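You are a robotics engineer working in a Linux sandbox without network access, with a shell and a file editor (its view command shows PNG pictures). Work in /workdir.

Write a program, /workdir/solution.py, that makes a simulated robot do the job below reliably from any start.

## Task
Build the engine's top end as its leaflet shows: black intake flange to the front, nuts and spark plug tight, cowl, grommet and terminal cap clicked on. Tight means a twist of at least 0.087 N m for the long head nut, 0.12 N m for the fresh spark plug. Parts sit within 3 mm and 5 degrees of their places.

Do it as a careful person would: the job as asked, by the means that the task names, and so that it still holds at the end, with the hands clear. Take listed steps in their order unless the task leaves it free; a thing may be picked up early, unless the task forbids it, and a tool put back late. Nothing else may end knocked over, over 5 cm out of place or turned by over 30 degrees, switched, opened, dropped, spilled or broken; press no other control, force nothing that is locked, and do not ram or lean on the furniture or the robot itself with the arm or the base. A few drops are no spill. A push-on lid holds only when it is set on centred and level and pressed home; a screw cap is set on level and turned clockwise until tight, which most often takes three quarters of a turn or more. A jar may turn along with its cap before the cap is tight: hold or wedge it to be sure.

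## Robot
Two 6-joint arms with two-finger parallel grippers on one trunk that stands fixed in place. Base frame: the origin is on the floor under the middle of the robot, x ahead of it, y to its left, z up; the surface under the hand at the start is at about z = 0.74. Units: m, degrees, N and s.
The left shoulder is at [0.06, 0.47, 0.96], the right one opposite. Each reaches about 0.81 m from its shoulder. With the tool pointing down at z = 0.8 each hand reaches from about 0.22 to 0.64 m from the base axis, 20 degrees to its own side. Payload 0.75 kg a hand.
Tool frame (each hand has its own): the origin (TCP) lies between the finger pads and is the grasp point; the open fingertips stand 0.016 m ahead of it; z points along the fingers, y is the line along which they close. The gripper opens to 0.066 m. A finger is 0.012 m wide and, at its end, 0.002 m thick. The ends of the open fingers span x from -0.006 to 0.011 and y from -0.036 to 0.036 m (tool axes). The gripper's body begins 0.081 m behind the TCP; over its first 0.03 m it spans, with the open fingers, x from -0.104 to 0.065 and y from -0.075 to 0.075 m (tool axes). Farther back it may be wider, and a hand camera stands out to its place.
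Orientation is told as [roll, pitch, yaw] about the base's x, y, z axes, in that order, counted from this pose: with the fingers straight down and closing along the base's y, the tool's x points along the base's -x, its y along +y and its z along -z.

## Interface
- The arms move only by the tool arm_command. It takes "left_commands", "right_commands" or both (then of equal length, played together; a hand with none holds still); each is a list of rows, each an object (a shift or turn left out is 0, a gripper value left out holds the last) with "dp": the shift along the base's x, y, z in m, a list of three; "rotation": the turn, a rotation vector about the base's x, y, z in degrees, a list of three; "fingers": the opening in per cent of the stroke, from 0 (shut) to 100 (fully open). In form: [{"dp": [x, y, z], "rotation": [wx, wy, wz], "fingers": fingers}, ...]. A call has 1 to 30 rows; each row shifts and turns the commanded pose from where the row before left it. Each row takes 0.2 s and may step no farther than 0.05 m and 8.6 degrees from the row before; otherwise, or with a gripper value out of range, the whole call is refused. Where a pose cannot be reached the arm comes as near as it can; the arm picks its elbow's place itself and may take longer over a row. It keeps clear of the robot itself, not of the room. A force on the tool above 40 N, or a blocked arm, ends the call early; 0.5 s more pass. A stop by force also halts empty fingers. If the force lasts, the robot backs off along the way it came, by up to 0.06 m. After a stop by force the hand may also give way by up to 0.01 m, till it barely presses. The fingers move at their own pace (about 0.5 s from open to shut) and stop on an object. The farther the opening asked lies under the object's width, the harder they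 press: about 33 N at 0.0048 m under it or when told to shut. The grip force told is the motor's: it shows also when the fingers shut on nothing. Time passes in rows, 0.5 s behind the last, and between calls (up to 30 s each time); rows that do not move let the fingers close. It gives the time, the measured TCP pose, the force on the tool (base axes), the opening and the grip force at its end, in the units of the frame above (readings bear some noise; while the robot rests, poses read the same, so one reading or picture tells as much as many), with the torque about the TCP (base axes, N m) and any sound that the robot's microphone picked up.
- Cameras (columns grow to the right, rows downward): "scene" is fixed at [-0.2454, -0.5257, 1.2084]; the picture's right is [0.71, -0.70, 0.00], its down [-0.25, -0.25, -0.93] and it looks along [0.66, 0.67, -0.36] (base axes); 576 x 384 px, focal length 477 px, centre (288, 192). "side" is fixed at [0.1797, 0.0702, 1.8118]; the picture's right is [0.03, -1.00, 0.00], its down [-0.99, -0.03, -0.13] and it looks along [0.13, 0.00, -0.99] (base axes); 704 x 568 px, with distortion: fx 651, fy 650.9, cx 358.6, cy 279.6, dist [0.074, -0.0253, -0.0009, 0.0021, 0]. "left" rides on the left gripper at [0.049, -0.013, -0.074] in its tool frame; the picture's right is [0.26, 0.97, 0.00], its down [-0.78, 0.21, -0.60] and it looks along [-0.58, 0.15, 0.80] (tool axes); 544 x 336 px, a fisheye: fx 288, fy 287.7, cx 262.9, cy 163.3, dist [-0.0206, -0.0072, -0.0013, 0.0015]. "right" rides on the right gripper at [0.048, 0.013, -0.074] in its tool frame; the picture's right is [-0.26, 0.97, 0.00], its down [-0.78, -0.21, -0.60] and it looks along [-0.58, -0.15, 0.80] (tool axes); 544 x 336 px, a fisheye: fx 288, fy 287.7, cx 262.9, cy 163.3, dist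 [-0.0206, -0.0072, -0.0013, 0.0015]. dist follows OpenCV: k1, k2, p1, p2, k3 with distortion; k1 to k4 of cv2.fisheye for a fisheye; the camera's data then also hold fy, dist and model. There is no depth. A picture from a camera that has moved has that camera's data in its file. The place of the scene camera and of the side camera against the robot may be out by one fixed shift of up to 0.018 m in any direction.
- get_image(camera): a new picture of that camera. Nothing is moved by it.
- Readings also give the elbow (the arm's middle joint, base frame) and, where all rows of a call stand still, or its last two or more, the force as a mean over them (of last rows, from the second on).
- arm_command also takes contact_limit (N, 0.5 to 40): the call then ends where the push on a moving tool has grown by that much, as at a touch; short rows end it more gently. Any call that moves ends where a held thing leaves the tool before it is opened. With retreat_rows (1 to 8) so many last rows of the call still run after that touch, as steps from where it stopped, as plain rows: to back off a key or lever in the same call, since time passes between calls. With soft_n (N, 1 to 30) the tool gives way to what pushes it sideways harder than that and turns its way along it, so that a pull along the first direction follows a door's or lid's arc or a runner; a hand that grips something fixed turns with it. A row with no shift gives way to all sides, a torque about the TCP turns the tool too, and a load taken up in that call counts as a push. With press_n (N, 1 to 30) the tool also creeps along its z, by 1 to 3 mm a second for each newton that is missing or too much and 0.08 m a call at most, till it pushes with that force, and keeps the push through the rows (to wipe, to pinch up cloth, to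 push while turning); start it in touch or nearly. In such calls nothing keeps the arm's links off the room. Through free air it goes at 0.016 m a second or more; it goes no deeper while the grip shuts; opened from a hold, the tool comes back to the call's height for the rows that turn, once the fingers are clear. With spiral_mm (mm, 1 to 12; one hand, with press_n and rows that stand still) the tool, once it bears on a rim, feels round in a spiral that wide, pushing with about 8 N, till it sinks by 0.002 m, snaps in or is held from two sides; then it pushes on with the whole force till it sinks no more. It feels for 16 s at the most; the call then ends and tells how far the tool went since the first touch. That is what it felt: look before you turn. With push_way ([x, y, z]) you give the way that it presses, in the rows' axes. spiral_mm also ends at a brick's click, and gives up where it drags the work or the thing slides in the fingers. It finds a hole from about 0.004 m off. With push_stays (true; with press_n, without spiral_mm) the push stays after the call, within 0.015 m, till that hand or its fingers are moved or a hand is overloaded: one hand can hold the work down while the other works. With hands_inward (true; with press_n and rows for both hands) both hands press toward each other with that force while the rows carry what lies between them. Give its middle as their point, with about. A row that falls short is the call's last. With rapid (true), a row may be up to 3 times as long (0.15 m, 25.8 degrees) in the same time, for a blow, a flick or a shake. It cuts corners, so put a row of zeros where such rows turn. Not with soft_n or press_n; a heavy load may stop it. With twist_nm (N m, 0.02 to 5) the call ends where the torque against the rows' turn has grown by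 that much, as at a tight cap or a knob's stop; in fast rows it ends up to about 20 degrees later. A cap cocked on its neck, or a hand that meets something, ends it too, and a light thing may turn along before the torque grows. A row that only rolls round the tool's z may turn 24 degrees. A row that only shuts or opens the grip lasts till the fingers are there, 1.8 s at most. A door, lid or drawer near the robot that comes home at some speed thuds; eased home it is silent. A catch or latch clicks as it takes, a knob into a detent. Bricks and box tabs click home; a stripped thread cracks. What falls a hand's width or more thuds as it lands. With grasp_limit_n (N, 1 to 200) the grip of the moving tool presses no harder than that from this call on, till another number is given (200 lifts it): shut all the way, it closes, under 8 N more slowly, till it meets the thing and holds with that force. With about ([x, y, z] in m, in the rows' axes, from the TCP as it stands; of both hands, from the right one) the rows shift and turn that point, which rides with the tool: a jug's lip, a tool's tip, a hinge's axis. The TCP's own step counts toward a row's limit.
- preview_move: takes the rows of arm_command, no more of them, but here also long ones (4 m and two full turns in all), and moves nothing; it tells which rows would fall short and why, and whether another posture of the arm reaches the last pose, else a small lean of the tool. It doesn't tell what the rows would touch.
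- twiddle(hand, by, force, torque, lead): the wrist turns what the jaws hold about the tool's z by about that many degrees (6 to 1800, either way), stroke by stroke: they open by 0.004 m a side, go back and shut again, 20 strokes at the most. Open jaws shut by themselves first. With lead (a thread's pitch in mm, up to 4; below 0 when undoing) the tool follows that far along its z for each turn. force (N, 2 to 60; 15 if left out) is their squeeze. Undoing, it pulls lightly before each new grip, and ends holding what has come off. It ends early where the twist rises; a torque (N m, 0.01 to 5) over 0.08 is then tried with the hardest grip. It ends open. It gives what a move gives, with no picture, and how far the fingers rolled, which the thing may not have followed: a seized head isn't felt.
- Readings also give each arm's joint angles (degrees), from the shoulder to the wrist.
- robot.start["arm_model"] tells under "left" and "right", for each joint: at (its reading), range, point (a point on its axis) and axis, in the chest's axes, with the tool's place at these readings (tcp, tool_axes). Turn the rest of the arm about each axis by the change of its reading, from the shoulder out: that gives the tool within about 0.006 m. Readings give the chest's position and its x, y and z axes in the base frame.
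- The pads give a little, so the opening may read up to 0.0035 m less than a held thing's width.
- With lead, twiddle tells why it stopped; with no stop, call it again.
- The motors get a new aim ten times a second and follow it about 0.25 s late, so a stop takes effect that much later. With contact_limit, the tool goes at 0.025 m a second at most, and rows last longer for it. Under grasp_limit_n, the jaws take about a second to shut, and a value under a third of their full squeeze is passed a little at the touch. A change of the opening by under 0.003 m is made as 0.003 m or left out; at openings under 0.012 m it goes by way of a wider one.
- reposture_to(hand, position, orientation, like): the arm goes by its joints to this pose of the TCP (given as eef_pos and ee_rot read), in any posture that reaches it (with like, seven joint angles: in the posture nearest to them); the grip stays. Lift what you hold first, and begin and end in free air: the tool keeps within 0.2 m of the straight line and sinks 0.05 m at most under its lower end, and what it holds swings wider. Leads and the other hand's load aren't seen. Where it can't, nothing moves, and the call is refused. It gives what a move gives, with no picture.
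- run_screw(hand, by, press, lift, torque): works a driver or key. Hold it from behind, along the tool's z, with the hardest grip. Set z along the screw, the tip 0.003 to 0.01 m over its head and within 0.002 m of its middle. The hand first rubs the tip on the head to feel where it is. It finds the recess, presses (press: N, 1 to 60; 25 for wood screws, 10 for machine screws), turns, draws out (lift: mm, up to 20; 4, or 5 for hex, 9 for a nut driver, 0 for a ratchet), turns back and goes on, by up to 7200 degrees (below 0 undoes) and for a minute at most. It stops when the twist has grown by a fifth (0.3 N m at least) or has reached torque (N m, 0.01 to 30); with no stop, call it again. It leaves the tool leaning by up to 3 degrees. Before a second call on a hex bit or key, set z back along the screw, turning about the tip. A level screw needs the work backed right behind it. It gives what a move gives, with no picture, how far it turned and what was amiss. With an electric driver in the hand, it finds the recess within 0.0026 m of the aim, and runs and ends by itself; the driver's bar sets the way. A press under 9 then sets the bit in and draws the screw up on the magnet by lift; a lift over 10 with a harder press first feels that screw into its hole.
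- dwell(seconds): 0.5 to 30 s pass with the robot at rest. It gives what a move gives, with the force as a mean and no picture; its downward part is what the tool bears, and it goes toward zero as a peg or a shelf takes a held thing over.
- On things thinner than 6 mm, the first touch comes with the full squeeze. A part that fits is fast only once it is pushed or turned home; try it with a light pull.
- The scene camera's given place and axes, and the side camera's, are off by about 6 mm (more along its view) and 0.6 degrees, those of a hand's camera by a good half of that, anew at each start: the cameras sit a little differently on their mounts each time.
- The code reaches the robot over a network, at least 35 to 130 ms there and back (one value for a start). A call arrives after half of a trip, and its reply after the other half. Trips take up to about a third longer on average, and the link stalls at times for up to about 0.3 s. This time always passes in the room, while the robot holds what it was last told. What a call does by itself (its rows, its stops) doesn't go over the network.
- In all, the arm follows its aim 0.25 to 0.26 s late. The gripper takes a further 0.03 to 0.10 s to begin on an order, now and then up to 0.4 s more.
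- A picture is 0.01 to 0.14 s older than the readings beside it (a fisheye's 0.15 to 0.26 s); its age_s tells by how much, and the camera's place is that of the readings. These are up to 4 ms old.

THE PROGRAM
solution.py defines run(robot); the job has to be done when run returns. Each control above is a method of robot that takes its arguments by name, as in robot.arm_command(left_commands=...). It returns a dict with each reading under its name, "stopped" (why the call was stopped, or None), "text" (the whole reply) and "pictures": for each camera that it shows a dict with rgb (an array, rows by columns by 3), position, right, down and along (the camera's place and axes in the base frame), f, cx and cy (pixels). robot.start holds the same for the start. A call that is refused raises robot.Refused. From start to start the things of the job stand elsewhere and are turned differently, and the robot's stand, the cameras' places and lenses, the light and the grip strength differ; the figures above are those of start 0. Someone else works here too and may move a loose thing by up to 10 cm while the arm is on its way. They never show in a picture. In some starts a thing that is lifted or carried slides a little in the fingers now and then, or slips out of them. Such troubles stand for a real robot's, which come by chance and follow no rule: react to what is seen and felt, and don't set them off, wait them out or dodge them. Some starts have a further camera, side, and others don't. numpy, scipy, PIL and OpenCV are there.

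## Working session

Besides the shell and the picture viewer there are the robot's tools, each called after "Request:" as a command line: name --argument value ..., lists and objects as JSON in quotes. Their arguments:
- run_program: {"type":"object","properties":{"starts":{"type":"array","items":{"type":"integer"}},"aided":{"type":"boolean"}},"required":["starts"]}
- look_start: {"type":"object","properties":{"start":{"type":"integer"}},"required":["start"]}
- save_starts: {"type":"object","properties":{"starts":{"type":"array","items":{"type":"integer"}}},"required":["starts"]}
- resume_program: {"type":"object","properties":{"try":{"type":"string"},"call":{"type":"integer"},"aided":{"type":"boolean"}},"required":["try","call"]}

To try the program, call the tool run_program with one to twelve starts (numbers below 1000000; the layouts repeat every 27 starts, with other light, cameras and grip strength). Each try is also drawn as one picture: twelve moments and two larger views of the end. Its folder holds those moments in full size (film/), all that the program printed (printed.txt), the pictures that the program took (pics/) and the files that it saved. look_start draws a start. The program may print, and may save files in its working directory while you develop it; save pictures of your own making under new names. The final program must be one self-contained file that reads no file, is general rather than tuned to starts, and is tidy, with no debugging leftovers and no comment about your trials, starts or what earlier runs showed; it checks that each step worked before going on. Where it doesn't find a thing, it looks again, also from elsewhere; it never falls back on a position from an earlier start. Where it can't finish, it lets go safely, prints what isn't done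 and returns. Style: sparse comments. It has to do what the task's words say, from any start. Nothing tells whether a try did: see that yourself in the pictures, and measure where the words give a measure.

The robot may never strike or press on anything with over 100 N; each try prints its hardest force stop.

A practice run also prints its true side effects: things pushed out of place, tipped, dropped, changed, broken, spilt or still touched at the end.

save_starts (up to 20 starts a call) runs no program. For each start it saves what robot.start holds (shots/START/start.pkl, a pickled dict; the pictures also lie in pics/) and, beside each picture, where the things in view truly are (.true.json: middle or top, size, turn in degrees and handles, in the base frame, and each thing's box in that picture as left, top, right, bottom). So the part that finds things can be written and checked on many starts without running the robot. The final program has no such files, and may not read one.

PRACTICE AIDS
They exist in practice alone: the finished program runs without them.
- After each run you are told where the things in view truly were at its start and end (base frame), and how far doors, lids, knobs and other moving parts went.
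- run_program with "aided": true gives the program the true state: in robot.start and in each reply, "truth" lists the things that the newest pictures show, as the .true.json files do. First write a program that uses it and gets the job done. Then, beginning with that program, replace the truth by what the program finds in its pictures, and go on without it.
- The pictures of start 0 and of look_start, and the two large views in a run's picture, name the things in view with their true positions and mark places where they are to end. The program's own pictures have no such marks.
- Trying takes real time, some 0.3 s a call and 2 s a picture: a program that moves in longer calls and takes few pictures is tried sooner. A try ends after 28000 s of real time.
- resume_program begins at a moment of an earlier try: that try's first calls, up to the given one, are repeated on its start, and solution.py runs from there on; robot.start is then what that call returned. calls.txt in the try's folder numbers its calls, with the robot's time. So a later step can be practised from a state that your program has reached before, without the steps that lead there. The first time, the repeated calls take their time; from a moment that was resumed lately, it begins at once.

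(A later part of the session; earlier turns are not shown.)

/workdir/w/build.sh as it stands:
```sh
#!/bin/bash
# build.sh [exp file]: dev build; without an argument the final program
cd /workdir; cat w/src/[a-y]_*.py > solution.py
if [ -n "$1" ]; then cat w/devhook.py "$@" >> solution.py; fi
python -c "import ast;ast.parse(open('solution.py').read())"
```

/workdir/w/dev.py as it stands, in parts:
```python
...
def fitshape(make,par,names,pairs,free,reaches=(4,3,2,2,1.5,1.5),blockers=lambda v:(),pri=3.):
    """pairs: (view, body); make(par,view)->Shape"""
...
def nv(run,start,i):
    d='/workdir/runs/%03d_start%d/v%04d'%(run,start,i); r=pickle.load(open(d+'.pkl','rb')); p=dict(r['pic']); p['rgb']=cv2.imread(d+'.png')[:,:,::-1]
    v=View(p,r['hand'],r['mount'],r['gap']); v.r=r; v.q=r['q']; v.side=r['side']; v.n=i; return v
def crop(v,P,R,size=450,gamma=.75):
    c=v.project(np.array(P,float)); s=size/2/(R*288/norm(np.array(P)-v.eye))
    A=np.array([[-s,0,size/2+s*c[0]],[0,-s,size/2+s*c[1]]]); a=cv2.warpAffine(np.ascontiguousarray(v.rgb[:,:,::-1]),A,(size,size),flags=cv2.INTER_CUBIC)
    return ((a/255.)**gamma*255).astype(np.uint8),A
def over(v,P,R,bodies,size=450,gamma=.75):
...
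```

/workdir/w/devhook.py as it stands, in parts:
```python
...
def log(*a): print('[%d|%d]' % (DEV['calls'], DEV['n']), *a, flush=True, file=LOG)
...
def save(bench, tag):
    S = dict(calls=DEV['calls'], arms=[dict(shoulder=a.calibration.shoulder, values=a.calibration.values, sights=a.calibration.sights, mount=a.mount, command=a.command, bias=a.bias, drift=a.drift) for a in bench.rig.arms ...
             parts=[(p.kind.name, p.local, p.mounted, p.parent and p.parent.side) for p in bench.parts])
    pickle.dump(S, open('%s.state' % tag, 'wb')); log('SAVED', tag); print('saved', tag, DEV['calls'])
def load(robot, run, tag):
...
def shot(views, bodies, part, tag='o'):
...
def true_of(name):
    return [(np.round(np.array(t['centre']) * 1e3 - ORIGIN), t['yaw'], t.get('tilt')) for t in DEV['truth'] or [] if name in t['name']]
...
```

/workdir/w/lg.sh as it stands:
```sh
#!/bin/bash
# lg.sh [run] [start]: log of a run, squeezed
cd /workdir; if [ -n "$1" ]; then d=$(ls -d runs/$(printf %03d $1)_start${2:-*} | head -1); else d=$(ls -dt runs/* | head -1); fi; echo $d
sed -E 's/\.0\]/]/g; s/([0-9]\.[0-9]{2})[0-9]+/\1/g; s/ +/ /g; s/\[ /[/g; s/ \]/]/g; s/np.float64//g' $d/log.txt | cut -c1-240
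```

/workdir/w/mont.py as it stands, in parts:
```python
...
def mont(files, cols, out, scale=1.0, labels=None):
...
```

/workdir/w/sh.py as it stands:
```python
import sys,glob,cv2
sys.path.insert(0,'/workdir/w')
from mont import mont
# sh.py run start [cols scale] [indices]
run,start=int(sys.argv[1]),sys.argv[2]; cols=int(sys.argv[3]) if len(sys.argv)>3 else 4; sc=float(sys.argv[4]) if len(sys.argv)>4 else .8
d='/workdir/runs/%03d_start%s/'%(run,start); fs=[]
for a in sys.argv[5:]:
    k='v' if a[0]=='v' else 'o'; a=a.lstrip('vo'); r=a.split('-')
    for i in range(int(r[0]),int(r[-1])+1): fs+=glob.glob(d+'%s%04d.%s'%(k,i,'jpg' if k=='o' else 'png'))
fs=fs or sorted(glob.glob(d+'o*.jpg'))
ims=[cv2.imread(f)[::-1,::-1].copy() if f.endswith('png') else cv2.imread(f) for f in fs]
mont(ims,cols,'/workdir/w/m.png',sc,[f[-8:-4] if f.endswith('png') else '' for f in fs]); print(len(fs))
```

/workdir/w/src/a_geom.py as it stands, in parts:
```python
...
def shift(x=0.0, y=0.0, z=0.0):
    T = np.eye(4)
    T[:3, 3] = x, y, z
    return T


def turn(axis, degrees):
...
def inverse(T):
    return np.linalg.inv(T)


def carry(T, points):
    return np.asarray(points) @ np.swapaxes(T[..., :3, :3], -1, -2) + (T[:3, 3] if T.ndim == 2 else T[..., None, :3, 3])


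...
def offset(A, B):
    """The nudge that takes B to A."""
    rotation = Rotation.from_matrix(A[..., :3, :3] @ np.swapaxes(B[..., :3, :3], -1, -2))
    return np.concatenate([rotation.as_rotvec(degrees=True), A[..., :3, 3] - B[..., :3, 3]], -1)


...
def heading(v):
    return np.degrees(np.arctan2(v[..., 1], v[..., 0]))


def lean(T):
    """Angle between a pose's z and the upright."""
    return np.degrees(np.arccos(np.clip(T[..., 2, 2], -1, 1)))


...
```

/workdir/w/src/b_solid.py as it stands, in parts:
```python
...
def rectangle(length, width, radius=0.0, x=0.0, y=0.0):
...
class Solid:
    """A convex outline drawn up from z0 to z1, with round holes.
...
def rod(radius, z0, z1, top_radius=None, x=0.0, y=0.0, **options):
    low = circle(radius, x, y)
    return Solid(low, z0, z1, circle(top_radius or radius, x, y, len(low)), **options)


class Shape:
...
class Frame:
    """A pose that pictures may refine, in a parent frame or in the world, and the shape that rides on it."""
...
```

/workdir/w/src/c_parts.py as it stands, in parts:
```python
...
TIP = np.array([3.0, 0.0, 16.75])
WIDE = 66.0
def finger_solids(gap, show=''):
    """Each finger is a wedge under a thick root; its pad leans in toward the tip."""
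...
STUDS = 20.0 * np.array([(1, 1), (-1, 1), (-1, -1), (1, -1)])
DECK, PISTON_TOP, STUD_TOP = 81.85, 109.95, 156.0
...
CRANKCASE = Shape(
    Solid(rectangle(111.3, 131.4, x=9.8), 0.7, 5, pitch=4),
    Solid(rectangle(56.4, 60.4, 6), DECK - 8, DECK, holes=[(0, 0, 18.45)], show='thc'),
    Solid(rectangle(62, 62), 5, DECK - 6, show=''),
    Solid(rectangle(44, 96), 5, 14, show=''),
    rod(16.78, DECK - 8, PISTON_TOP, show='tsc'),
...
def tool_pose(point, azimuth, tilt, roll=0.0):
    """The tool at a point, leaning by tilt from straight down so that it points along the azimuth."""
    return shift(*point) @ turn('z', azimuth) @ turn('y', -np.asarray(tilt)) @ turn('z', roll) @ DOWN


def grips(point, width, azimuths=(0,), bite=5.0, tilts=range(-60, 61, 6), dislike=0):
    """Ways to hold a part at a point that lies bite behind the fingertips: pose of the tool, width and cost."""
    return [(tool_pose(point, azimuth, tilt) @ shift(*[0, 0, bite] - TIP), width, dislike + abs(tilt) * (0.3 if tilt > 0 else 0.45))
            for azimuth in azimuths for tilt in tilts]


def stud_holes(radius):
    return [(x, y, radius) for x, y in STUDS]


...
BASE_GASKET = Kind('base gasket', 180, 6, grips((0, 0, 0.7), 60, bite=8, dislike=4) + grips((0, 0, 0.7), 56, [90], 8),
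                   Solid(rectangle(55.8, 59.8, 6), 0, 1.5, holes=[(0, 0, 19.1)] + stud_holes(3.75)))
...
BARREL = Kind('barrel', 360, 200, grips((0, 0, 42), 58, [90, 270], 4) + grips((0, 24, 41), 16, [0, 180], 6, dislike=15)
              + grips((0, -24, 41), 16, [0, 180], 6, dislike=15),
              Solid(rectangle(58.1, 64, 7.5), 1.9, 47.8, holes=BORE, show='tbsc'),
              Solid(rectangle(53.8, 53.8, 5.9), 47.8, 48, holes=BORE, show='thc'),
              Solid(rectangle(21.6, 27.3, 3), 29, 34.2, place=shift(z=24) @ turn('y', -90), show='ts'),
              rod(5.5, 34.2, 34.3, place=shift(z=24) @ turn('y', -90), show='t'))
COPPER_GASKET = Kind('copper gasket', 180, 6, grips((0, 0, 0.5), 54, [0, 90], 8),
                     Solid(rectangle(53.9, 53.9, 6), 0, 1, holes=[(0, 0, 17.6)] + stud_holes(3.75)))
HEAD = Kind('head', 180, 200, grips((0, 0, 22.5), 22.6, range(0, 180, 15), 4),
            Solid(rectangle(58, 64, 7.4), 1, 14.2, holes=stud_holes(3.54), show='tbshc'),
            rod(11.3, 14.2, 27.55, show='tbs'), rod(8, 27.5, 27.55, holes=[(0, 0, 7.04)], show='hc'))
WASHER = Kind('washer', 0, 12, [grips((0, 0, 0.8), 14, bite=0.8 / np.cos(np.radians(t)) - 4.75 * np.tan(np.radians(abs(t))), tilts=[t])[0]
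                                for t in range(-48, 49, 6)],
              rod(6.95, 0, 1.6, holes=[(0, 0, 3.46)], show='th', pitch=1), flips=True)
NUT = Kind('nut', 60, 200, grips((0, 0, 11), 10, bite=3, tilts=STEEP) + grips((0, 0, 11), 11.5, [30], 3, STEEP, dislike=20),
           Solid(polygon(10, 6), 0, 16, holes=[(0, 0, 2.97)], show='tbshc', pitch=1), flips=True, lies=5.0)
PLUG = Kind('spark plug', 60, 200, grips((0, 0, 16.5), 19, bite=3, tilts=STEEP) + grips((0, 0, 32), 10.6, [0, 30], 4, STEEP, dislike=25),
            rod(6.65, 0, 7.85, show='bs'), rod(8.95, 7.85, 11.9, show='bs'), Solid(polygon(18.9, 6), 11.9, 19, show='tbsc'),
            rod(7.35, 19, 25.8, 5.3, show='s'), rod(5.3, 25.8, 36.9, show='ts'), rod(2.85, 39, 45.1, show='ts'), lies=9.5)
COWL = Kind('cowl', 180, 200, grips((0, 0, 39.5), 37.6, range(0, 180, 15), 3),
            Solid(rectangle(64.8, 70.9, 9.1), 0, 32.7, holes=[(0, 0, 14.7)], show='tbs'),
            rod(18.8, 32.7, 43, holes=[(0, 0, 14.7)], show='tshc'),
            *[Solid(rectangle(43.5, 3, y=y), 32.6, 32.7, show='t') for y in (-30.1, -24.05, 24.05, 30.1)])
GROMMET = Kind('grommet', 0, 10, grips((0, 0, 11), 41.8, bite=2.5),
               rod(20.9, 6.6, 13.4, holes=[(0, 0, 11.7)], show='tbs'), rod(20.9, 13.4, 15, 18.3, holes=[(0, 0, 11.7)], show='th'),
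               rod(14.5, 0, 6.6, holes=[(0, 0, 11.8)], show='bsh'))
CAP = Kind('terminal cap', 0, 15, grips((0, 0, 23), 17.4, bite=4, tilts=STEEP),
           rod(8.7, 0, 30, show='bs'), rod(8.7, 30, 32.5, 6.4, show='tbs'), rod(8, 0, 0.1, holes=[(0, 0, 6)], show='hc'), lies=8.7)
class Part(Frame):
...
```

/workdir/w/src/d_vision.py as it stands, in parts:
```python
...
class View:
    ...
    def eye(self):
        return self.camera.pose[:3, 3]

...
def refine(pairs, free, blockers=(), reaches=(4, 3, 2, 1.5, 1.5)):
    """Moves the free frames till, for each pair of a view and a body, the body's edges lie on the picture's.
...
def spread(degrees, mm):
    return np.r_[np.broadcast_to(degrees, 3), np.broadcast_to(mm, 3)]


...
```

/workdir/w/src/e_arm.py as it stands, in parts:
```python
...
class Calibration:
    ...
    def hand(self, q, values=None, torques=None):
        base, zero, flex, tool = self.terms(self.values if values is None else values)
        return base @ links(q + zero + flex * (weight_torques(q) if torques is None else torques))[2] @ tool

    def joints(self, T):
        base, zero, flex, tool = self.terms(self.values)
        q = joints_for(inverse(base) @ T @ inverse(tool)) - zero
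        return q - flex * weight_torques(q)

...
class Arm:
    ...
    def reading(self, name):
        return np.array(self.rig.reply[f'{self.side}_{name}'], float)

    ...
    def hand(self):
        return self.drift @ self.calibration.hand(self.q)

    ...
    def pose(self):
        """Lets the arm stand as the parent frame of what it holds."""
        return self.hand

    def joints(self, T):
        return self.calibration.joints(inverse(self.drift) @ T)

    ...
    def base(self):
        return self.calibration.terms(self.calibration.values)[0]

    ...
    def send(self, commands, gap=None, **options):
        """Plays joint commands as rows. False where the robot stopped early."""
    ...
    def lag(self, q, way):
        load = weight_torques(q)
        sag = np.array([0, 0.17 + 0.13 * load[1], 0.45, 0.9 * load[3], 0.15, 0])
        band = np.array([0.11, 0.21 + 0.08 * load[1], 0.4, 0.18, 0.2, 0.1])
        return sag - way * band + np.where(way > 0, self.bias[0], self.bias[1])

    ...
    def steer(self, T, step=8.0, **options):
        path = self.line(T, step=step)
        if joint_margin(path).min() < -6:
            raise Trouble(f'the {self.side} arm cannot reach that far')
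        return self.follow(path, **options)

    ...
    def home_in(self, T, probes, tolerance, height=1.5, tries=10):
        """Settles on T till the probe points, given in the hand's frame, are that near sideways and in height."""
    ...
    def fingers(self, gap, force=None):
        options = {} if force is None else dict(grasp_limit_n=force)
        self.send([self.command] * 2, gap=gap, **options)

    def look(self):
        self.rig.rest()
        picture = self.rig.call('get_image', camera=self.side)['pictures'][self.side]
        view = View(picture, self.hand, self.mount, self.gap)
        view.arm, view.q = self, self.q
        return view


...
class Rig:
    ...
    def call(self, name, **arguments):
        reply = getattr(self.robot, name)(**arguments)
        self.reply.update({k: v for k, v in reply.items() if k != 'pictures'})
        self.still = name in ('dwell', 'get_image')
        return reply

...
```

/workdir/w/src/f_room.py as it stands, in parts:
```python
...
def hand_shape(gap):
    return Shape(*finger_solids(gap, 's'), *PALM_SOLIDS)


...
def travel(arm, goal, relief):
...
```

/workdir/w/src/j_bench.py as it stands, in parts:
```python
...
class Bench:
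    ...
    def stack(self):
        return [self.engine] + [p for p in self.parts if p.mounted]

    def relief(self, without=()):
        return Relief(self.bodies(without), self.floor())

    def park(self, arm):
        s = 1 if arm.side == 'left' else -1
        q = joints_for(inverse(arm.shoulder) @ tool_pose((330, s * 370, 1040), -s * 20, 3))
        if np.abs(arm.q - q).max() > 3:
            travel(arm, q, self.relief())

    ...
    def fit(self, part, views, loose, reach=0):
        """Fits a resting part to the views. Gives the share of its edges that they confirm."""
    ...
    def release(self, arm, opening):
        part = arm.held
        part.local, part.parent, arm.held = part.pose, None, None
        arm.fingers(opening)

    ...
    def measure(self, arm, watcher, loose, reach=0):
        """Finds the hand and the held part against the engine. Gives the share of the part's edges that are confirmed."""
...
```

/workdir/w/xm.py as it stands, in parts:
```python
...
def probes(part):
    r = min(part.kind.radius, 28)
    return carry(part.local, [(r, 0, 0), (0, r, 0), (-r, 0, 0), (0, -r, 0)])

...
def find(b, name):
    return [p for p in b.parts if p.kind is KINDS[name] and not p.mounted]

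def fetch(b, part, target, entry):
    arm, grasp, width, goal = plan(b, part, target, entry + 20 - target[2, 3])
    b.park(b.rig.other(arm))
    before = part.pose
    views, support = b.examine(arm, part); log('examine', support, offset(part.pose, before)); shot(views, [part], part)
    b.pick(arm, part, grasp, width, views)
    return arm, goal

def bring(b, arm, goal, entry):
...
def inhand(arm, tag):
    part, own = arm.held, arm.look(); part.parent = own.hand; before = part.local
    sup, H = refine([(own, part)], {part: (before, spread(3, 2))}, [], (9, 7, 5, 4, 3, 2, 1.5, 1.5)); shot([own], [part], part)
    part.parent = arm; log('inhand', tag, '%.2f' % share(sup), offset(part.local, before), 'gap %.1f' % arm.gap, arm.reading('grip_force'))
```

View /workdir/w/m.png

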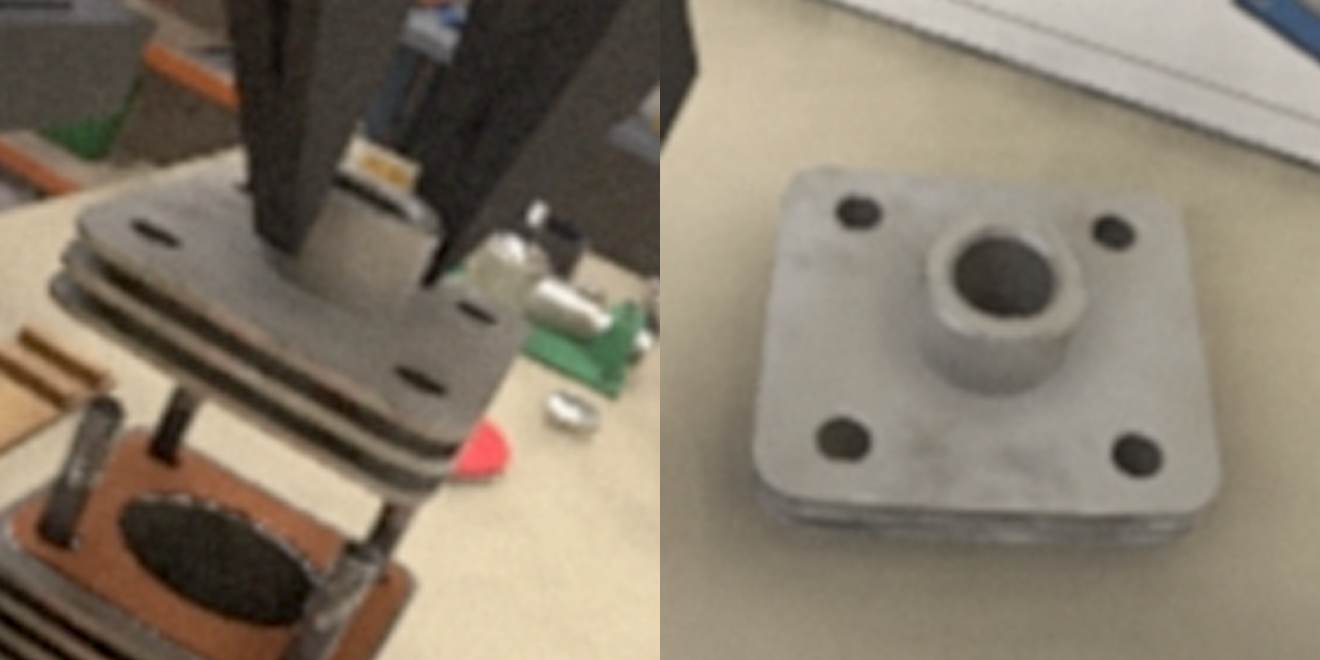

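```bash
cd /workdir; cat >> w/dev.py <<'EOF'
KINDS = dict(base=BASE_GASKET, barrel=BARREL, copper=COPPER_GASKET, head=HEAD, washer=WASHER, nut=NUT, plug=PLUG, cowl=COWL, grommet=GROMMET, cap=CAP)
def st(run,start,tag):
    S=pickle.load(open('/workdir/runs/%03d_start%d/%s.state'%(run,start,tag),'rb')); out=[]
    for n,T,m,h in S['parts']:
        p=Part([k for k in KINDS.values() if k.name==n][0],T); p.mounted=m; p.side=h; out.append(p)
    return out
EOF
cat > w/i4.py <<'EOF'
exec(open('/workdir/w/dev.py').read())
def bolt(r): return [(x,y,r) for x,y in STUDS]
def head(p,v):
    o=rectangle(p['L'],p['W'],p['r'])
    return Shape(Solid(o,p['a0'],p['a1'],holes=bolt(p['h']),show='tbsc'),Solid(o,p['b0'],p['b1'],holes=bolt(p['h']),show='tbsc'),Solid(o,p['c0'],14,holes=bolt(p['h']),show='tbshc'),
      Solid(rectangle(54,54,6),0,13.9,holes=bolt(p['h']),show=''),rod(p['R'],14,p['z'],show='tbs'),rod(p['R'],p['z'],p['H'],p['R2'],holes=[(0,0,p['b'])],show='thc'))
par=dict(L=58,W=64,r=7.5,a0=2.5,a1=4.5,b0=7.2,b1=9.2,c0=12,h=3.5,R=11,z=26.8,H=28,R2=9.8,b=7)
held=[p for p in st(19,0,'overhead') if p.side][0]; stack=[p for p in st(19,0,'overhead') if p.mounted]
table=Frame(shift(91.2,183,0)@turn('z',204)); pairs=[]; free={table:(table.local.copy(),spread(1,2))}
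for i in (16,17,18):
    v=nv(19,0,i); pairs.append((v,table)); free[v.hand]=(v.hand.local.copy(),spread(.15,.6))
eng=Frame(np.eye(4),CRANKCASE); B={}
for i in (22,24,26):
    own,w=nv(19,0,i),nv(19,0,i+1); b=Frame(held.local,HEAD.shape,own.hand); f=Frame(np.eye(4),hand_shape(own.gap),own.hand)
    fr={x.hand:(x.hand.local.copy(),spread(.25,.8)) for x in (own,w)}; fr[b]=(b.local.copy(),spread(1,1))
    refine([(x,k) for x in (own,w) for k in [b,eng]+stack]+[(w,f)],fr,[f])
    free[b]=(b.local.copy(),spread(1,1)); pairs+=[(own,b),(w,b)]; B[own]=B[w]=[f]
    free[w.hand]=(w.hand.local.copy(),spread(.05,.3))
fitshape(head,par,list(par),pairs,free,reaches=(4,3,3,2,2,1.5,1.5,1.5),blockers=lambda v:B.get(v,()),pri=1.)
print(table.pose[:3,3],lean(table.pose),[offset(b.local,free[b][0]) for v,b in pairs[3::2]])
mont([over(v,carry(b.pose,[0,0,14]),48,[b]+B.get(v,[]),440) for v,b in [pairs[i] for i in (0,3,4)]],3,'w/m.png')
EOF
python w/i4.py
```

```text
L=58.01(0.05) W=64.15(0.05) r=7.13(0.08) a0=2.27(0.07) a1=4.11(0.06) b0=6.88(0.06) b1=9.27(0.06) c0=13.85(0.05) h=3.69(0.02) R=11.64(0.04) z=27.34(0.06) H=27.28(0.05) R2=9.80(1.00) b=7.09(0.02) | med 0.300 sup 0.74
[ 91.31 182.9   -0.95] 0.27929229219633944 [array([ 0.06,  0.24,  0.04,  0.15, -0.06, -0.49]), array([ 0.03,  0.29,  0.05,  0.15, -0.07, -0.42]), array([-0.05,  0.33,  0.01,  0.19, -0.07, -0.5 ])]
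```

View /workdir/w/m.png

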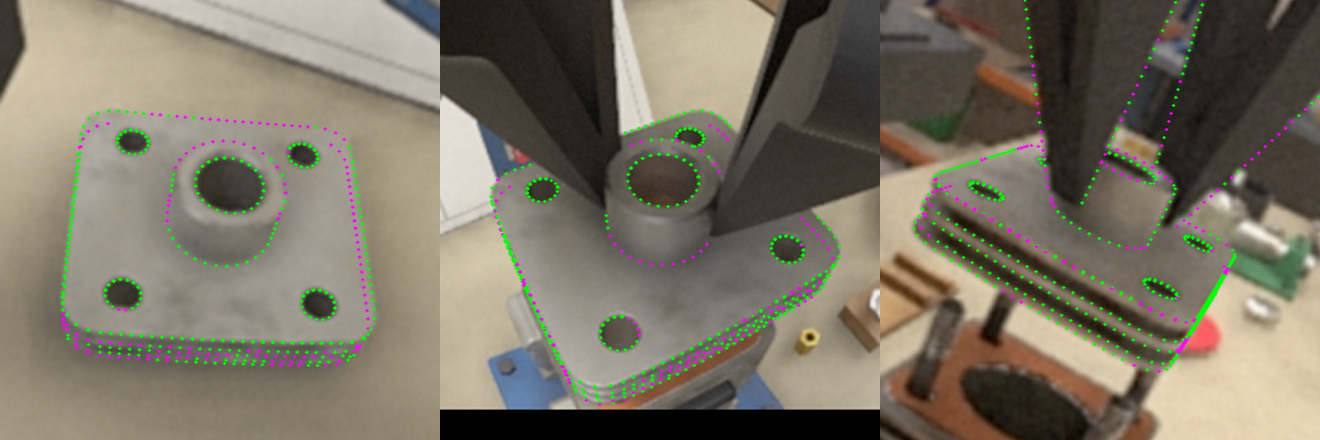

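```bash
cd /workdir; python - <<'EOF'
p='w/src/c_parts.py'; s=open(p).read()
s=s.replace("""grips((0, 0, 22.5), 22.6, range(0, 180, 15), 4),
            Solid(rectangle(58, 64, 7.4), 1, 14.2, holes=stud_holes(3.54), show='tbshc'),
            rod(11.3, 14.2, 27.55, show='tbs'), rod(8, 27.5, 27.55, holes=[(0, 0, 7.04)], show='hc'))""","""grips((0, 0, 22.5), 22, range(0, 180, 15), 4),
            Solid(rectangle(58, 64, 7.2), 2.2, 13.8, holes=stud_holes(3.62), show='tbshc'), Solid(rectangle(54, 54, 6), 0, 2.2, show=''),
            rod(11.3, 13.8, 27.2, show='ts'), rod(8, 27.2, 27.25, holes=[(0, 0, 7.07)], show='hc'))""")
open(p,'w').write(s)
EOF
cat > w/x8.py <<'EOF'
def run(robot):
    b = load(robot, 19, 'overhead'); arm, watcher = b.rig.arms; rng = np.random.default_rng(1); part = arm.held
    goal = shift(z=DECK + 50.5) @ turn('z', 180 * round(heading(part.pose[:, 0]) / 180)); up = lambda z: shift(z=z - goal[2, 3]) @ goal; out = []
    for k in range(36):
        if k % 4 == 0: b.measure(arm, watcher, spread(1, 1))
        d = rng.uniform(-1.1, 1.1, 2) * (k > 0); T = shift(*d)
        ok = arm.home_in(T @ up(STUD_TOP + 2.5) @ inverse(part.local), probes(part), 0.7, tries=6); e0 = offset(part.pose, up(STUD_TOP))
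        arm.steer(shift(z=-7) @ arm.hand, step=10); e1 = offset(part.pose, up(STUD_TOP))
        log('TRY', e0, e1, 'IN' if e1[5] < -2 else 'out'); out.append((e0, e1))
        arm.steer(up(STUD_TOP + 4) @ inverse(part.local), step=10)
    pickle.dump(out, open('tries.pkl', 'wb'))
EOF
w/build.sh w/xm.py w/x8.py
```

```text
(no output)
```

Request:
resume_program --try "019_start0" --call 348 --aided true

```text
start 0: the program ran to its end; ended at 617 s after 202 calls; force stops 0; side effects: top end head is still touched; picture: runs/023_start0/film.png
truly, at the start (base frame, m): base gasket middle [0.305, 0.3, 0.756], turned -90.0 degrees; cylinder barrel middle [0.309, 0.404, 0.764], turned -166.0 degrees; copper head gasket middle [0.304, 0.21, 0.756], turned -88.0 degrees; cylinder head middle [0.531, 0.213, 0.754], turned 114.0 degrees; head washer middle [0.281, -0.141, 0.747], turned -85.0 degrees; head washer middle [0.285, -0.173, 0.756], turned -90.0 degrees; head washer middle [0.284, -0.205, 0.747], turned -88.0 degrees; head washer middle [0.285, -0.251, 0.751], turned -88.0 degrees; long head nut middle [0.427, -0.07, 0.748], turned -81.0 degrees; long head nut middle [0.264, -0.065, 0.748], turned -127.0 degrees; long head nut middle [0.351, -0.142, 0.748], turned -102.0 degrees; long head nut middle [0.319, -0.155, 0.748], turned -92.0 degrees; fresh spark plug middle [0.415, -0.12, 0.767], turned -90.0 degrees; red cowl middle [0.45, -0.223, 0.761], turned 48.0 degrees; cowl grommet middle [0.507, -0.106, 0.747], turned -97.0 degrees; terminal cap middle [0.56, -0.138, 0.756], turned -68.0 degrees
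truly, at the end (base frame, m): base gasket middle [0.441, 0.03, 0.823], turned 90.0 degrees; cylinder barrel middle [0.437, 0.03, 0.848], turned -90.0 degrees; copper head gasket middle [0.441, 0.03, 0.872], turned -90.0 degrees; cylinder head middle [0.441, 0.03, 0.915], turned 90.0 degrees; head washer middle [0.281, -0.141, 0.747], turned -85.0 degrees; head washer middle [0.285, -0.173, 0.756], turned -90.0 degrees; head washer middle [0.284, -0.205, 0.747], turned -88.0 degrees; head washer middle [0.285, -0.251, 0.751], turned -88.0 degrees; long head nut middle [0.427, -0.07, 0.748], turned -81.0 degrees; long head nut middle [0.264, -0.065, 0.748], turned -127.0 degrees; long head nut middle [0.351, -0.142, 0.748], turned -102.0 degrees; long head nut middle [0.319, -0.155, 0.748], turned -92.0 degrees; fresh spark plug middle [0.415, -0.12, 0.767], turned -90.0 degrees; red cowl middle [0.45, -0.223, 0.761], turned 48.0 degrees; cowl grommet middle [0.507, -0.106, 0.747], turned -97.0 degrees; terminal cap middle [0.56, -0.138, 0.756], turned -68.0 degrees
```

```bash
cd /workdir; w/lg.sh | sed -E 's/measure .* hand/measure hand/'
```

```text
runs/023_start0
[351|2] measure hand [0.08 -0.03 0.07 -0.29 -0.44 -0.07] grip [-0.01 0.21 -0. 0.06 -0.04 -0.45] gap 21.8
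[353|2] TRY [-0.17 0.05 0.16 0.44 -0.23 2.01] [0.23 0.24 -0.08 -1.58 0.84 -8.13] IN
[357|2] TRY [-0.02 -0.07 -0.01 -0.86 0.86 1.96] [0.04 -0.13 -0.08 -1.66 0.98 -5.62] IN
[362|2] TRY [0.03 0.13 0.09 -0.79 -0.29 1.14] [0.36 0.38 -0.05 -1.56 0.44 -8.42] IN
[365|2] TRY [0.18 0.01 0.06 1. -0.51 1.18] [-0.08 -0.14 -0.2 1.25 -1.08 0.63] out
[369|4] measure hand [0.01 -0.08 0.02 -0.04 0.08 -0.73] grip [-0.17 -1.45 0.01 -0.59 0.05 0.02] gap 21.8
[371|4] TRY [-0.06 0.12 -0.08 0.22 -0.85 2.72] [-0.39 -0.11 -0.16 1.7 -1.99 0.47] out
[375|4] TRY [-0.27 0.03 0.17 0.75 -0.2 3.3] [-0.67 -0.42 0.08 2.06 -1.4 0.46] out
[381|4] TRY [-0.07 0.12 0.09 -0.38 0.94 2.44] [-0.01 0.2 0.02 -1.05 0.89 -4.46] IN
[386|4] TRY [0.01 -0.09 -0.05 -0.63 -0.82 3.67] [0.28 0.08 -0.08 -0.24 -0.44 -4.29] IN
[390|6] measure hand [-0.01 0.05 -0.02 0.18 -0.2 0.22] grip [-0.44 -0.22 0.12 -0.11 0.18 -0.3] gap 21.8
[392|6] TRY [-0.1 0.08 0.37 -1.13 -0.16 2.2] [-0.1 0.09 0.29 -1.27 0.14 -4.9] IN
[400|6] TRY [0.13 0.19 -0.1 -1.37 -0.6 0.41] [0.05 0.11 0.02 -1.08 -0.66 -6.39] IN
[405|6] TRY [0.01 -0.09 -0.06 0.98 -0.5 2.92] [0.07 -0.02 -0.14 0.01 -1.16 -4.78] IN
[408|6] TRY [-0.27 -0.11 -0.06 -0.33 1.43 3.97] [-0.33 -0.18 -0.21 -0.02 0.89 -0.24] out
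[412|8] measure hand [0.01 0. 0.05 0.1 0.32 0.2] grip [-0.05 0.14 -0.14 0.11 0.01 -0.15] gap 21.8
[414|8] TRY [0.06 0.06 0.09 1.23 0.69 2.33] [0.15 -0.28 -0.12 0.53 -0.59 -2.83] IN
[416|8] TRY [0.07 -0.08 -0.1 0.42 -0.21 2.03] [-0.21 -0.1 -0.08 0.99 -0.79 0.07] out
[424|8] TRY [0.49 0.1 -0.16 -0.44 2.87 1.32] [0.28 0.02 -0.25 -1.14 0.93 -4.23] IN
[429|8] TRY [0.06 -0.1 0.21 0.04 -1.24 2.24] [-0.01 0.12 0.02 0.17 -0.25 -2.3] IN
[433|10] measure hand [0.01 0.09 -0.04 -0.14 -0.42 -0.02] grip [-0.07 -0.02 -0.2 0.14 0.02 -0.22] gap 21.8
[439|10] TRY [-0.25 0.04 -0.12 0.04 -0.07 2.82] [-0.26 0.03 -0.11 -0.62 -0.58 -5.18] IN
[447|10] TRY [0.11 0.01 -0.48 -0.91 1.07 0.3] [0.03 -0.07 -0.36 -0.92 0.3 -6.01] IN
[450|10] TRY [0.29 0.06 0. -1.11 -0.44 1.85] [0.15 -0.09 -0.02 -1.09 -0.54 -6.17] IN
[454|10] TRY [-0.05 -0.04 0.04 -0.1 -1.47 1.77] [-0.27 0.01 0.17 0.33 -1.7 -0.08] out
[458|12] measure hand [0.01 0.02 -0.08 0.43 0.08 0.14] grip [-0.2 -0.05 -0.16 0.02 0.06 -0.11] gap 21.8
[461|12] TRY [0.05 0.29 -0.31 0.15 1.26 1.16] [-0.03 0.2 -0.09 -0.05 0.09 -5.74] IN
[468|12] TRY [-0.01 -0.23 -0.04 0.39 -1.14 3.9] [-0.02 -0.24 0.03 0.76 -1.45 0.1] out
[475|12] TRY [-0.03 0.05 0.1 0.09 0.17 1.28] [0.04 0.13 0.02 0.28 0.42 -6.92] IN
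[482|12] TRY [-0.11 0.1 0.28 -0.44 1.02 2.57] [-0.18 0.04 0.14 -0.9 0.58 -8.54] IN
[486|14] measure hand [-0.05 -0.09 -0.03 -0.4 0.34 -0.21] grip [0.15 -0.27 -0.02 -0.09 -0.06 -0.06] gap 21.8
[493|14] TRY [-0.3 -0.03 -0.31 -1.66 0.17 3.54] [-0.17 -0.02 -0.27 -1.7 0.24 -4.93] IN
[495|14] TRY [-0.03 0.12 -0.04 0.36 0.43 2.69] [-0.05 0.11 0.16 0.02 0.1 -5.8] IN
[503|14] TRY [0.19 -0.22 -0. -0.21 1.53 1.58] [0.12 -0.3 -0.07 -0.21 -0.32 -5.33] IN
[511|14] TRY [-0.25 0.02 0.11 -0.4 -1.02 2.05] [-0.13 0.16 0.33 -0.53 0.15 -5.92] IN
[515|16] measure hand [0. 0.09 0.02 0.27 -0.18 0.19] grip [0.16 0.2 0.08 0.1 -0.02 -0.12] gap 21.8
[518|16] TRY [-0.05 -0.06 0.15 0.85 1.03 1.04] [-0.19 -0.06 0.04 0.58 0.04 -6.2] IN
[521|16] TRY [-0.05 -0.06 0.07 0.57 -0.37 2.03] [-0.05 -0.06 0.09 0.31 -0.18 -5.17] IN
[525|16] TRY [0.02 0.02 -0.12 -0.76 -0.91 2.13] [0.29 0.18 -0.08 -1.2 -0.24 -7.92] IN
[530|16] TRY [0.1 -0.04 -0.12 0.07 1.03 1.76] [0.09 -0.04 -0.11 -0.98 0.82 -6.04] IN
[534|18] measure hand [0.01 -0.01 0.02 -0.17 0.11 0.26] grip [0.16 0.15 0.04 0.12 -0.05 -0.07] gap 21.8
[537|18] TRY [-0.11 0.21 -0. 0.62 -0.03 1.21] [0.21 0.44 0.17 0.16 0.17 -7.23] IN
[540|18] TRY [0.11 0.01 -0.05 -0.42 0.89 2.39] [0.44 0.24 -0.07 -1.27 0.41 -5.76] IN
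[543|18] TRY [0.03 0.07 0.24 1.02 1.43 2.17] [0.23 0.31 -0.02 0.05 1.08 -6.32] IN
[549|18] TRY [0.16 0.21 0.19 -0.52 -0.47 3.98] [0.16 0.22 0. -0.18 -0.37 -3.73] IN
```

```bash
cd /workdir; cat >> w/xm.py <<'EOF'

def foot(part):
    return carry(part.pose, [[0, 0, 0], [0, 0, part.kind.height]])[:, 2].min()

def thread(b, arm, watcher, goal, entry, depth=4.5):
    part = arm.held; base = carry(goal, [[0, 0, 0], [0, 0, part.kind.height]])[:, 2].min(); up = lambda z: shift(z=z - base) @ goal
    for k in range(8):
        d = 0.3 * np.sqrt(k) * np.array([np.cos(2.4 * k), np.sin(2.4 * k)])
        arm.home_in(shift(*d) @ up(entry + 2.2) @ inverse(part.local), probes(part), 0.5, 1.2, tries=8); e0 = offset(part.pose, up(entry))
        arm.steer(shift(z=entry - depth - foot(part)) @ arm.hand, step=10); e1 = offset(part.pose, up(entry))
        sup = b.measure(arm, watcher, spread(3, 1), reach=2)
        log('TRY', e0, e1, offset(part.pose, up(entry)), arm.reading('force'))
        if foot(part) < entry - 1.5: return True
        arm.steer(up(entry + 4) @ inverse(part.local), step=10)

def check(b, arm, watcher, part, goal, name, rise):
    arm.steer(shift(z=rise) @ arm.hand); arm.fingers(WIDE)
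    part.local, part.mounted = goal, True
    views = [arm.look(), watcher.look()]
    log('check', b.fit(part, views, spread(1, 1)), offset(part.pose, goal), [t for t in true_of(name) if t[0][2] > 80]); shot(views, b.stack(), part)
EOF
cat > w/x9.py <<'EOF'
def run(robot):
    b = load(robot, 19, 'overhead'); arm, watcher = b.rig.arms; part = arm.held
    goal = shift(z=DECK + 50.5) @ turn('z', 180 * round(heading(part.pose[:, 0]) / 180))
    b.measure(arm, watcher, spread(1, 1)); thread(b, arm, watcher, goal, STUD_TOP)
    arm.steer(shift(z=0) @ goal @ inverse(part.local), step=10); b.release(arm, 34); check(b, arm, watcher, part, goal, 'cylinder head', 30); save(b, 'head')
    for i, part in enumerate(find(b, 'washer')[:3]):
        arm, goal = fetch(b, part, shift(*STUDS[i], DECK + 64.5), STUD_TOP); inhand(arm, 'up')
        watcher, up = bring(b, arm, goal, STUD_TOP)
        thread(b, arm, watcher, goal, STUD_TOP); b.release(arm, 22); check(b, arm, watcher, part, goal, 'washer', 25); save(b, 'washer%d' % i)
EOF
w/build.sh w/xm.py w/x9.py
```

```text
(no output)
```

Request:
resume_program --try "019_start0" --call 348 --aided true

```text
start 0: the program crashed; ended at 508 s after 46 calls; force stops 1, the hardest at 40 N; side effects: none; picture: runs/024_start0/film.png
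truly, at the start (base frame, m): base gasket middle [0.305, 0.3, 0.756], turned -90.0 degrees; cylinder barrel middle [0.309, 0.404, 0.764], turned -166.0 degrees; copper head gasket middle [0.304, 0.21, 0.756], turned -88.0 degrees; cylinder head middle [0.531, 0.213, 0.754], turned 114.0 degrees; head washer middle [0.281, -0.141, 0.747], turned -85.0 degrees; head washer middle [0.285, -0.173, 0.756], turned -90.0 degrees; head washer middle [0.284, -0.205, 0.747], turned -88.0 degrees; head washer middle [0.285, -0.251, 0.751], turned -88.0 degrees; long head nut middle [0.427, -0.07, 0.748], turned -81.0 degrees; long head nut middle [0.264, -0.065, 0.748], turned -127.0 degrees; long head nut middle [0.351, -0.142, 0.748], turned -102.0 degrees; long head nut middle [0.319, -0.155, 0.748], turned -92.0 degrees; fresh spark plug middle [0.415, -0.12, 0.767], turned -90.0 degrees; red cowl middle [0.45, -0.223, 0.761], turned 48.0 degrees; cowl grommet middle [0.507, -0.106, 0.747], turned -97.0 degrees; terminal cap middle [0.56, -0.138, 0.756], turned -68.0 degrees
truly, at the end (base frame, m): base gasket middle [0.441, 0.03, 0.823], turned 90.0 degrees; cylinder barrel middle [0.437, 0.03, 0.848], turned -90.0 degrees; copper head gasket middle [0.441, 0.03, 0.872], turned -90.0 degrees; cylinder head middle [0.44, 0.031, 0.887], turned 90.0 degrees; head washer middle [0.276, -0.141, 0.747], turned -89.0 degrees; head washer middle [0.285, -0.173, 0.756], turned -90.0 degrees; head washer middle [0.284, -0.205, 0.747], turned -88.0 degrees; head washer middle [0.285, -0.251, 0.751], turned -88.0 degrees; long head nut middle [0.427, -0.07, 0.748], turned -81.0 degrees; long head nut middle [0.264, -0.065, 0.748], turned -127.0 degrees; long head nut middle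 [0.351, -0.142, 0.748], turned -102.0 degrees; long head nut middle [0.319, -0.155, 0.748], turned -92.0 degrees; fresh spark plug middle [0.415, -0.12, 0.767], turned -90.0 degrees; red cowl middle [0.45, -0.223, 0.761], turned 48.0 degrees; cowl grommet middle [0.507, -0.106, 0.747], turned -97.0 degrees; terminal cap middle [0.56, -0.138, 0.756], turned -68.0 degrees
saved head 370
Traceback (most recent call last):
  File "solution.py", line 1314, in run
    arm, goal = fetch(b, part, shift(*STUDS[i], DECK + 64.5), STUD_TOP); inhand(arm, 'up')
                ~~~~~^^^^^^^^^^^^^^^^^^^^^^^^^^^^^^^^^^^^^^^^^^^^^^^^^^
  File "solution.py", line 1269, in fetch
    b.pick(arm, part, grasp, width, views)
    ~~~~~~^^^^^^^^^^^^^^^^^^^^^^^^^^^^^^^^
  File "solution.py", line 1097, in pick
    raise Trouble(f'the {part.kind.name} is not in the fingers')
<run_path>.Trouble: the washer is not in the fingers
```

```bash
cd /workdir; w/lg.sh
```

```text
runs/024_start0
[351|2] measure [[0.76, 262], [0.83, 46], [0.64, 232], [0.31, 58], [0.59, 105]] hand [0.09 -0.03 0.06 -0.28 -0.45 -0.07] grip [-0.01 0.21 -0. 0.06 -0.04 -0.45] gap 21.8
[363|4] measure [[0.8, 259], [0.75, 60], [0.67, 231], [0.27, 22], [0.56, 109]] hand [-0.12 0.01 -0.17 0.18 0.44 -0.41] grip [0.05 -0.21 -0.16 -0.16 -0.04 0.12] gap 21.8
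[363|4] TRY [0.04 0.14 -0.01 -0.39 -0.39 0.74] [0.31 0.31 -0.06 -1.61 0.79 -7.02] [-0.02 0.23 -0.08 -1.33 1. -7.92] [1.4 -2.2 1.]
[370|6] check 0.71 [0.35 -0.12 0.25 -0.5 0.57 0.3] [(array([0., 1., 147.]), 90.0, 0)]
[370|6] SAVED head
[370|6] plan left 12 41.60 29.18 5.22 7.19 tilt 24.00
[370|6] plan right 15 31.13 13.44 5.09 12.6 tilt 42.00
[377|8] examine 0.93 [0.82 -0.51 0.11 -0.25 0.17 0.18]
[381|9] last look 0.92 [0.01 0. -0. 0.01 0.08 0.23]
[393|9] at grasp [0.34 -0.29 -0.04 1.31 0.75 2.01]
[394|9] STOP arm_command stopped in row 1 (right hand): the force on the tool passed its limit at 40 N (the readings are from after the stop); the commanded pose is now the measured one []
[394|9] gap 0.0 for 14 force 0.0 [-0.26 1.35 -0.19 -4.76 -1.55 1.29]
```

```bash
cd /workdir; python w/sh.py 24 0 3 .8 v6-8; cp w/m.png w/m1.png; python - <<'EOF'
import cv2,numpy as np,glob
a=cv2.imread('/workdir/w/m1.png'); f=cv2.imread('/workdir/runs/024_start0/film.png')[600:]
f=cv2.resize(f,None,fx=a.shape[1]/f.shape[1],fy=a.shape[1]/f.shape[1]); cv2.imwrite('/workdir/w/m.png',np.vstack([a,f]))
EOF
```

```text
3
```

View /workdir/w/m.png

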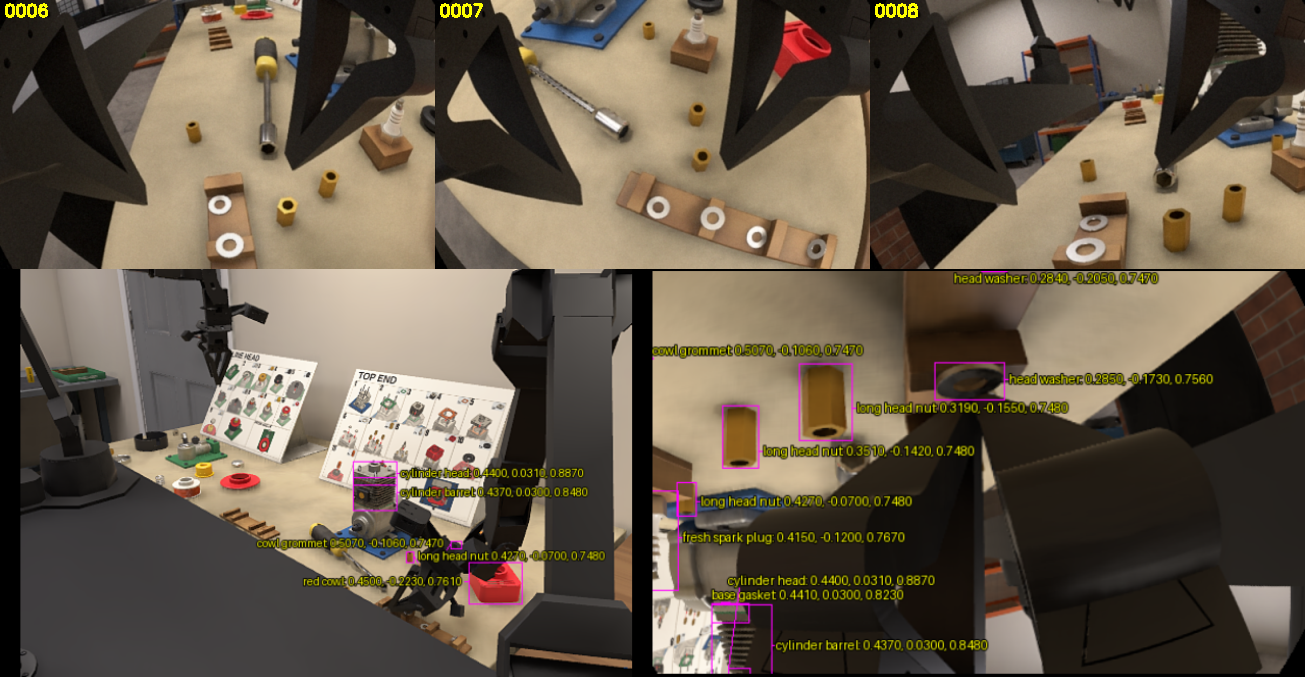

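```bash
cd /workdir; cat > w/x8.py <<'EOF'
def run(robot):
    b = load(robot, 24, 'head'); arm = b.rig.right; b.park(b.rig.left)
    low = lambda: carry(arm.hand, np.concatenate([s.corners for s in finger_solids(arm.gap)]))[:, 2].min()
    for P, tilt in (((-195, -240, 0), 0), ((-195, -240, 0), 30), ((60, -60, 0), 0)):
        T = tool_pose(P, heading(np.array(P) - arm.base[:3, 3]), tilt) @ shift(*-TIP); T = shift(z=4.75 * np.sin(np.radians(tilt))) @ T
        arm.fingers(22); travel(arm, arm.calibration.joints(shift(z=30) @ T), b.relief()); arm.steer(shift(z=5) @ T); log('posture', arm.q)
        for z in (3, 1.5, 0, -1.5, -3, -4.5, -6):
            q = arm.joints(shift(z=z) @ T); way = np.sign(q - arm.joints(shift(z=z + 1) @ T)); arm.send([q - arm.lag(q, way)])
            log(z, 'low %.2f' % low(), offset(arm.hand, T), arm.reading('force'))
        arm.steer(shift(z=4) @ T); log('up', low(), arm.reading('force'))
    c = arm.command.copy(); r = b.rig.call('arm_command', right_commands=[{}] * 5, press_n=3, push_way=[0, 0, -1]); log(r['text'][:420].replace('\n', '|'), low(), arm.q - c)
    b.rig.call('dwell', seconds=1); log(low(), arm.reading('force'))
    arm.command = arm.q; arm.steer(shift(z=25) @ T); log(offset(arm.hand, shift(z=25) @ T), arm.q - arm.command, list(r))
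EOF
w/build.sh w/xm.py w/x8.py
```

```text
(no output)
```

Request:
resume_program --try "024_start0" --call 370 --aided true

```text
start 0: the program crashed; ended at 502 s after 15 calls; force stops 0; side effects: none; picture: runs/025_start0/film.png
truly, at the start (base frame, m): base gasket middle [0.305, 0.3, 0.756], turned -90.0 degrees; cylinder barrel middle [0.309, 0.404, 0.764], turned -166.0 degrees; copper head gasket middle [0.304, 0.21, 0.756], turned -88.0 degrees; cylinder head middle [0.531, 0.213, 0.754], turned 114.0 degrees; head washer middle [0.281, -0.141, 0.747], turned -85.0 degrees; head washer middle [0.285, -0.173, 0.756], turned -90.0 degrees; head washer middle [0.284, -0.205, 0.747], turned -88.0 degrees; head washer middle [0.285, -0.251, 0.751], turned -88.0 degrees; long head nut middle [0.427, -0.07, 0.748], turned -81.0 degrees; long head nut middle [0.264, -0.065, 0.748], turned -127.0 degrees; long head nut middle [0.351, -0.142, 0.748], turned -102.0 degrees; long head nut middle [0.319, -0.155, 0.748], turned -92.0 degrees; fresh spark plug middle [0.415, -0.12, 0.767], turned -90.0 degrees; red cowl middle [0.45, -0.223, 0.761], turned 48.0 degrees; cowl grommet middle [0.507, -0.106, 0.747], turned -97.0 degrees; terminal cap middle [0.56, -0.138, 0.756], turned -68.0 degrees
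truly, at the end (base frame, m): base gasket middle [0.441, 0.03, 0.823], turned 90.0 degrees; cylinder barrel middle [0.437, 0.03, 0.848], turned -90.0 degrees; copper head gasket middle [0.441, 0.03, 0.872], turned -90.0 degrees; cylinder head middle [0.44, 0.031, 0.887], turned 90.0 degrees; head washer middle [0.281, -0.141, 0.747], turned -85.0 degrees; head washer middle [0.285, -0.173, 0.756], turned -90.0 degrees; head washer middle [0.284, -0.205, 0.747], turned -88.0 degrees; head washer middle [0.285, -0.251, 0.751], turned -88.0 degrees; long head nut middle [0.427, -0.07, 0.748], turned -81.0 degrees; long head nut middle [0.264, -0.065, 0.748], turned -127.0 degrees; long head nut middle [0.351, -0.142, 0.748], turned -102.0 degrees; long head nut middle [0.319, -0.155, 0.748], turned -92.0 degrees; fresh spark plug middle [0.415, -0.12, 0.767], turned -90.0 degrees; red cowl middle [0.45, -0.223, 0.761], turned 48.0 degrees; cowl grommet middle [0.507, -0.106, 0.747], turned -97.0 degrees; terminal cap middle [0.56, -0.138, 0.756], turned -68.0 degrees
Traceback (most recent call last):
  File "solution.py", line 1313, in run
    arm.fingers(22); travel(arm, arm.calibration.joints(shift(z=30) @ T), b.relief()); arm.steer(shift(z=5) @ T); log('posture', arm.q)
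                     ~~~~~~^^^^^^^^^^^^^^^^^^^^^^^^^^^^^^^^^^^^^^^^^^^^^^^^^^^^^^^^^^
  File "solution.py", line 866, in travel
    raise Trouble(f'the {arm.side} arm was stopped on its way')
<run_path>.Trouble: the right arm was stopped on its way
```

```bash
cd /workdir; w/lg.sh; tail -3 runs/025_start0/log.txt | cut -c1-900
```

```text
runs/025_start0
[374|0] STOP arm_command None ["right hand out of reach, approached as far as the arm can: row 4 (row 4: the arm would meet the robot's body; short by 0.00 m and 0.0 degrees)"]
[374|0] posture [55.9 21.03 126.8 -2.68 30.87 1.1]
[375|0] STOP arm_command None ["right hand out of reach, approached as far as the arm can: row 1 (row 1: the arm would meet the robot's body; short by 0.00 m and 1.0 degrees)"]
[375|0] 3 low 5.96 [0.07 -0.01 -0.23 0.72 0.56 5.98] [-0.9 -1.2 1.7]
[376|0] 1.5 low 5.12 [1.21 -0.82 0.14 4.58 7.17 5.31] [-0.4 -0.2 1.3]
[377|0] 0 low 4.48 [1.37 -0.95 0.13 5.02 7.83 4.7] [-1.7 -0.3 0.9]
[378|0] -1.5 low 2.58 [1.36 -0.96 0.12 4.97 8. 2.8] [-0.8 -1.4 1.7]
[379|0] -3 low 1.07 [1.35 -0.97 0.12 4.9 7.87 1.29] [-1.2 -1.1 1.4]
[380|0] -4.5 low 0.17 [1.35 -0.97 0.11 4.82 7.55 0.39] [-1.2 -2.7 6.6]
[381|0] -6 low 0.17 [1.35 -0.97 0.21 4.82 7.55 0.39] [-2.4 -3.2 9.3]
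[382|0] up 7.80 [1.4 2.2 -2.3]
[385|0] STOP arm_command None ['right hand out of reach, approached as far as the arm can: row 8 (row 8: joint 4, 6 at its end (1 is at the shoulder); short by 0.02 m and 4.0 degrees)']
[381|0] -6 low 0.17 [ 1.35 -0.97  0.21  4.82  7.55  0.39] [-2.4 -3.2  9.3]
[382|0] up 7.808395005838232 [ 1.4  2.2 -2.3]
[385|0] STOP arm_command None ['right hand out of reach, approached as far as the arm can: row 8 (row 8: joint 4, 6 at its end (1 is at the shoulder); short by 0.026 m and 4.0 degrees)']
```

```bash
cd /workdir; cat > w/i5.py <<'EOF'
exec(open('/workdir/w/dev.py').read())
ims=[crop(nv(24,0,6),(-155,-185,8),45,440)[0],crop(nv(24,0,7),(-155,-225,8),85,440)[0],crop(nv(24,0,8),(-155,-185,8),40,440)[0],
 crop(nv(24,0,6),(-25,-150,15),40,440)[0],crop(nv(24,0,7),(-25,-150,15),40,440)[0],crop(nv(19,0,0),(-135,215,8),95,440)[0]]
mont(ims,3,'w/m.png')
EOF
python w/i5.py
```

```text
(no output)
```

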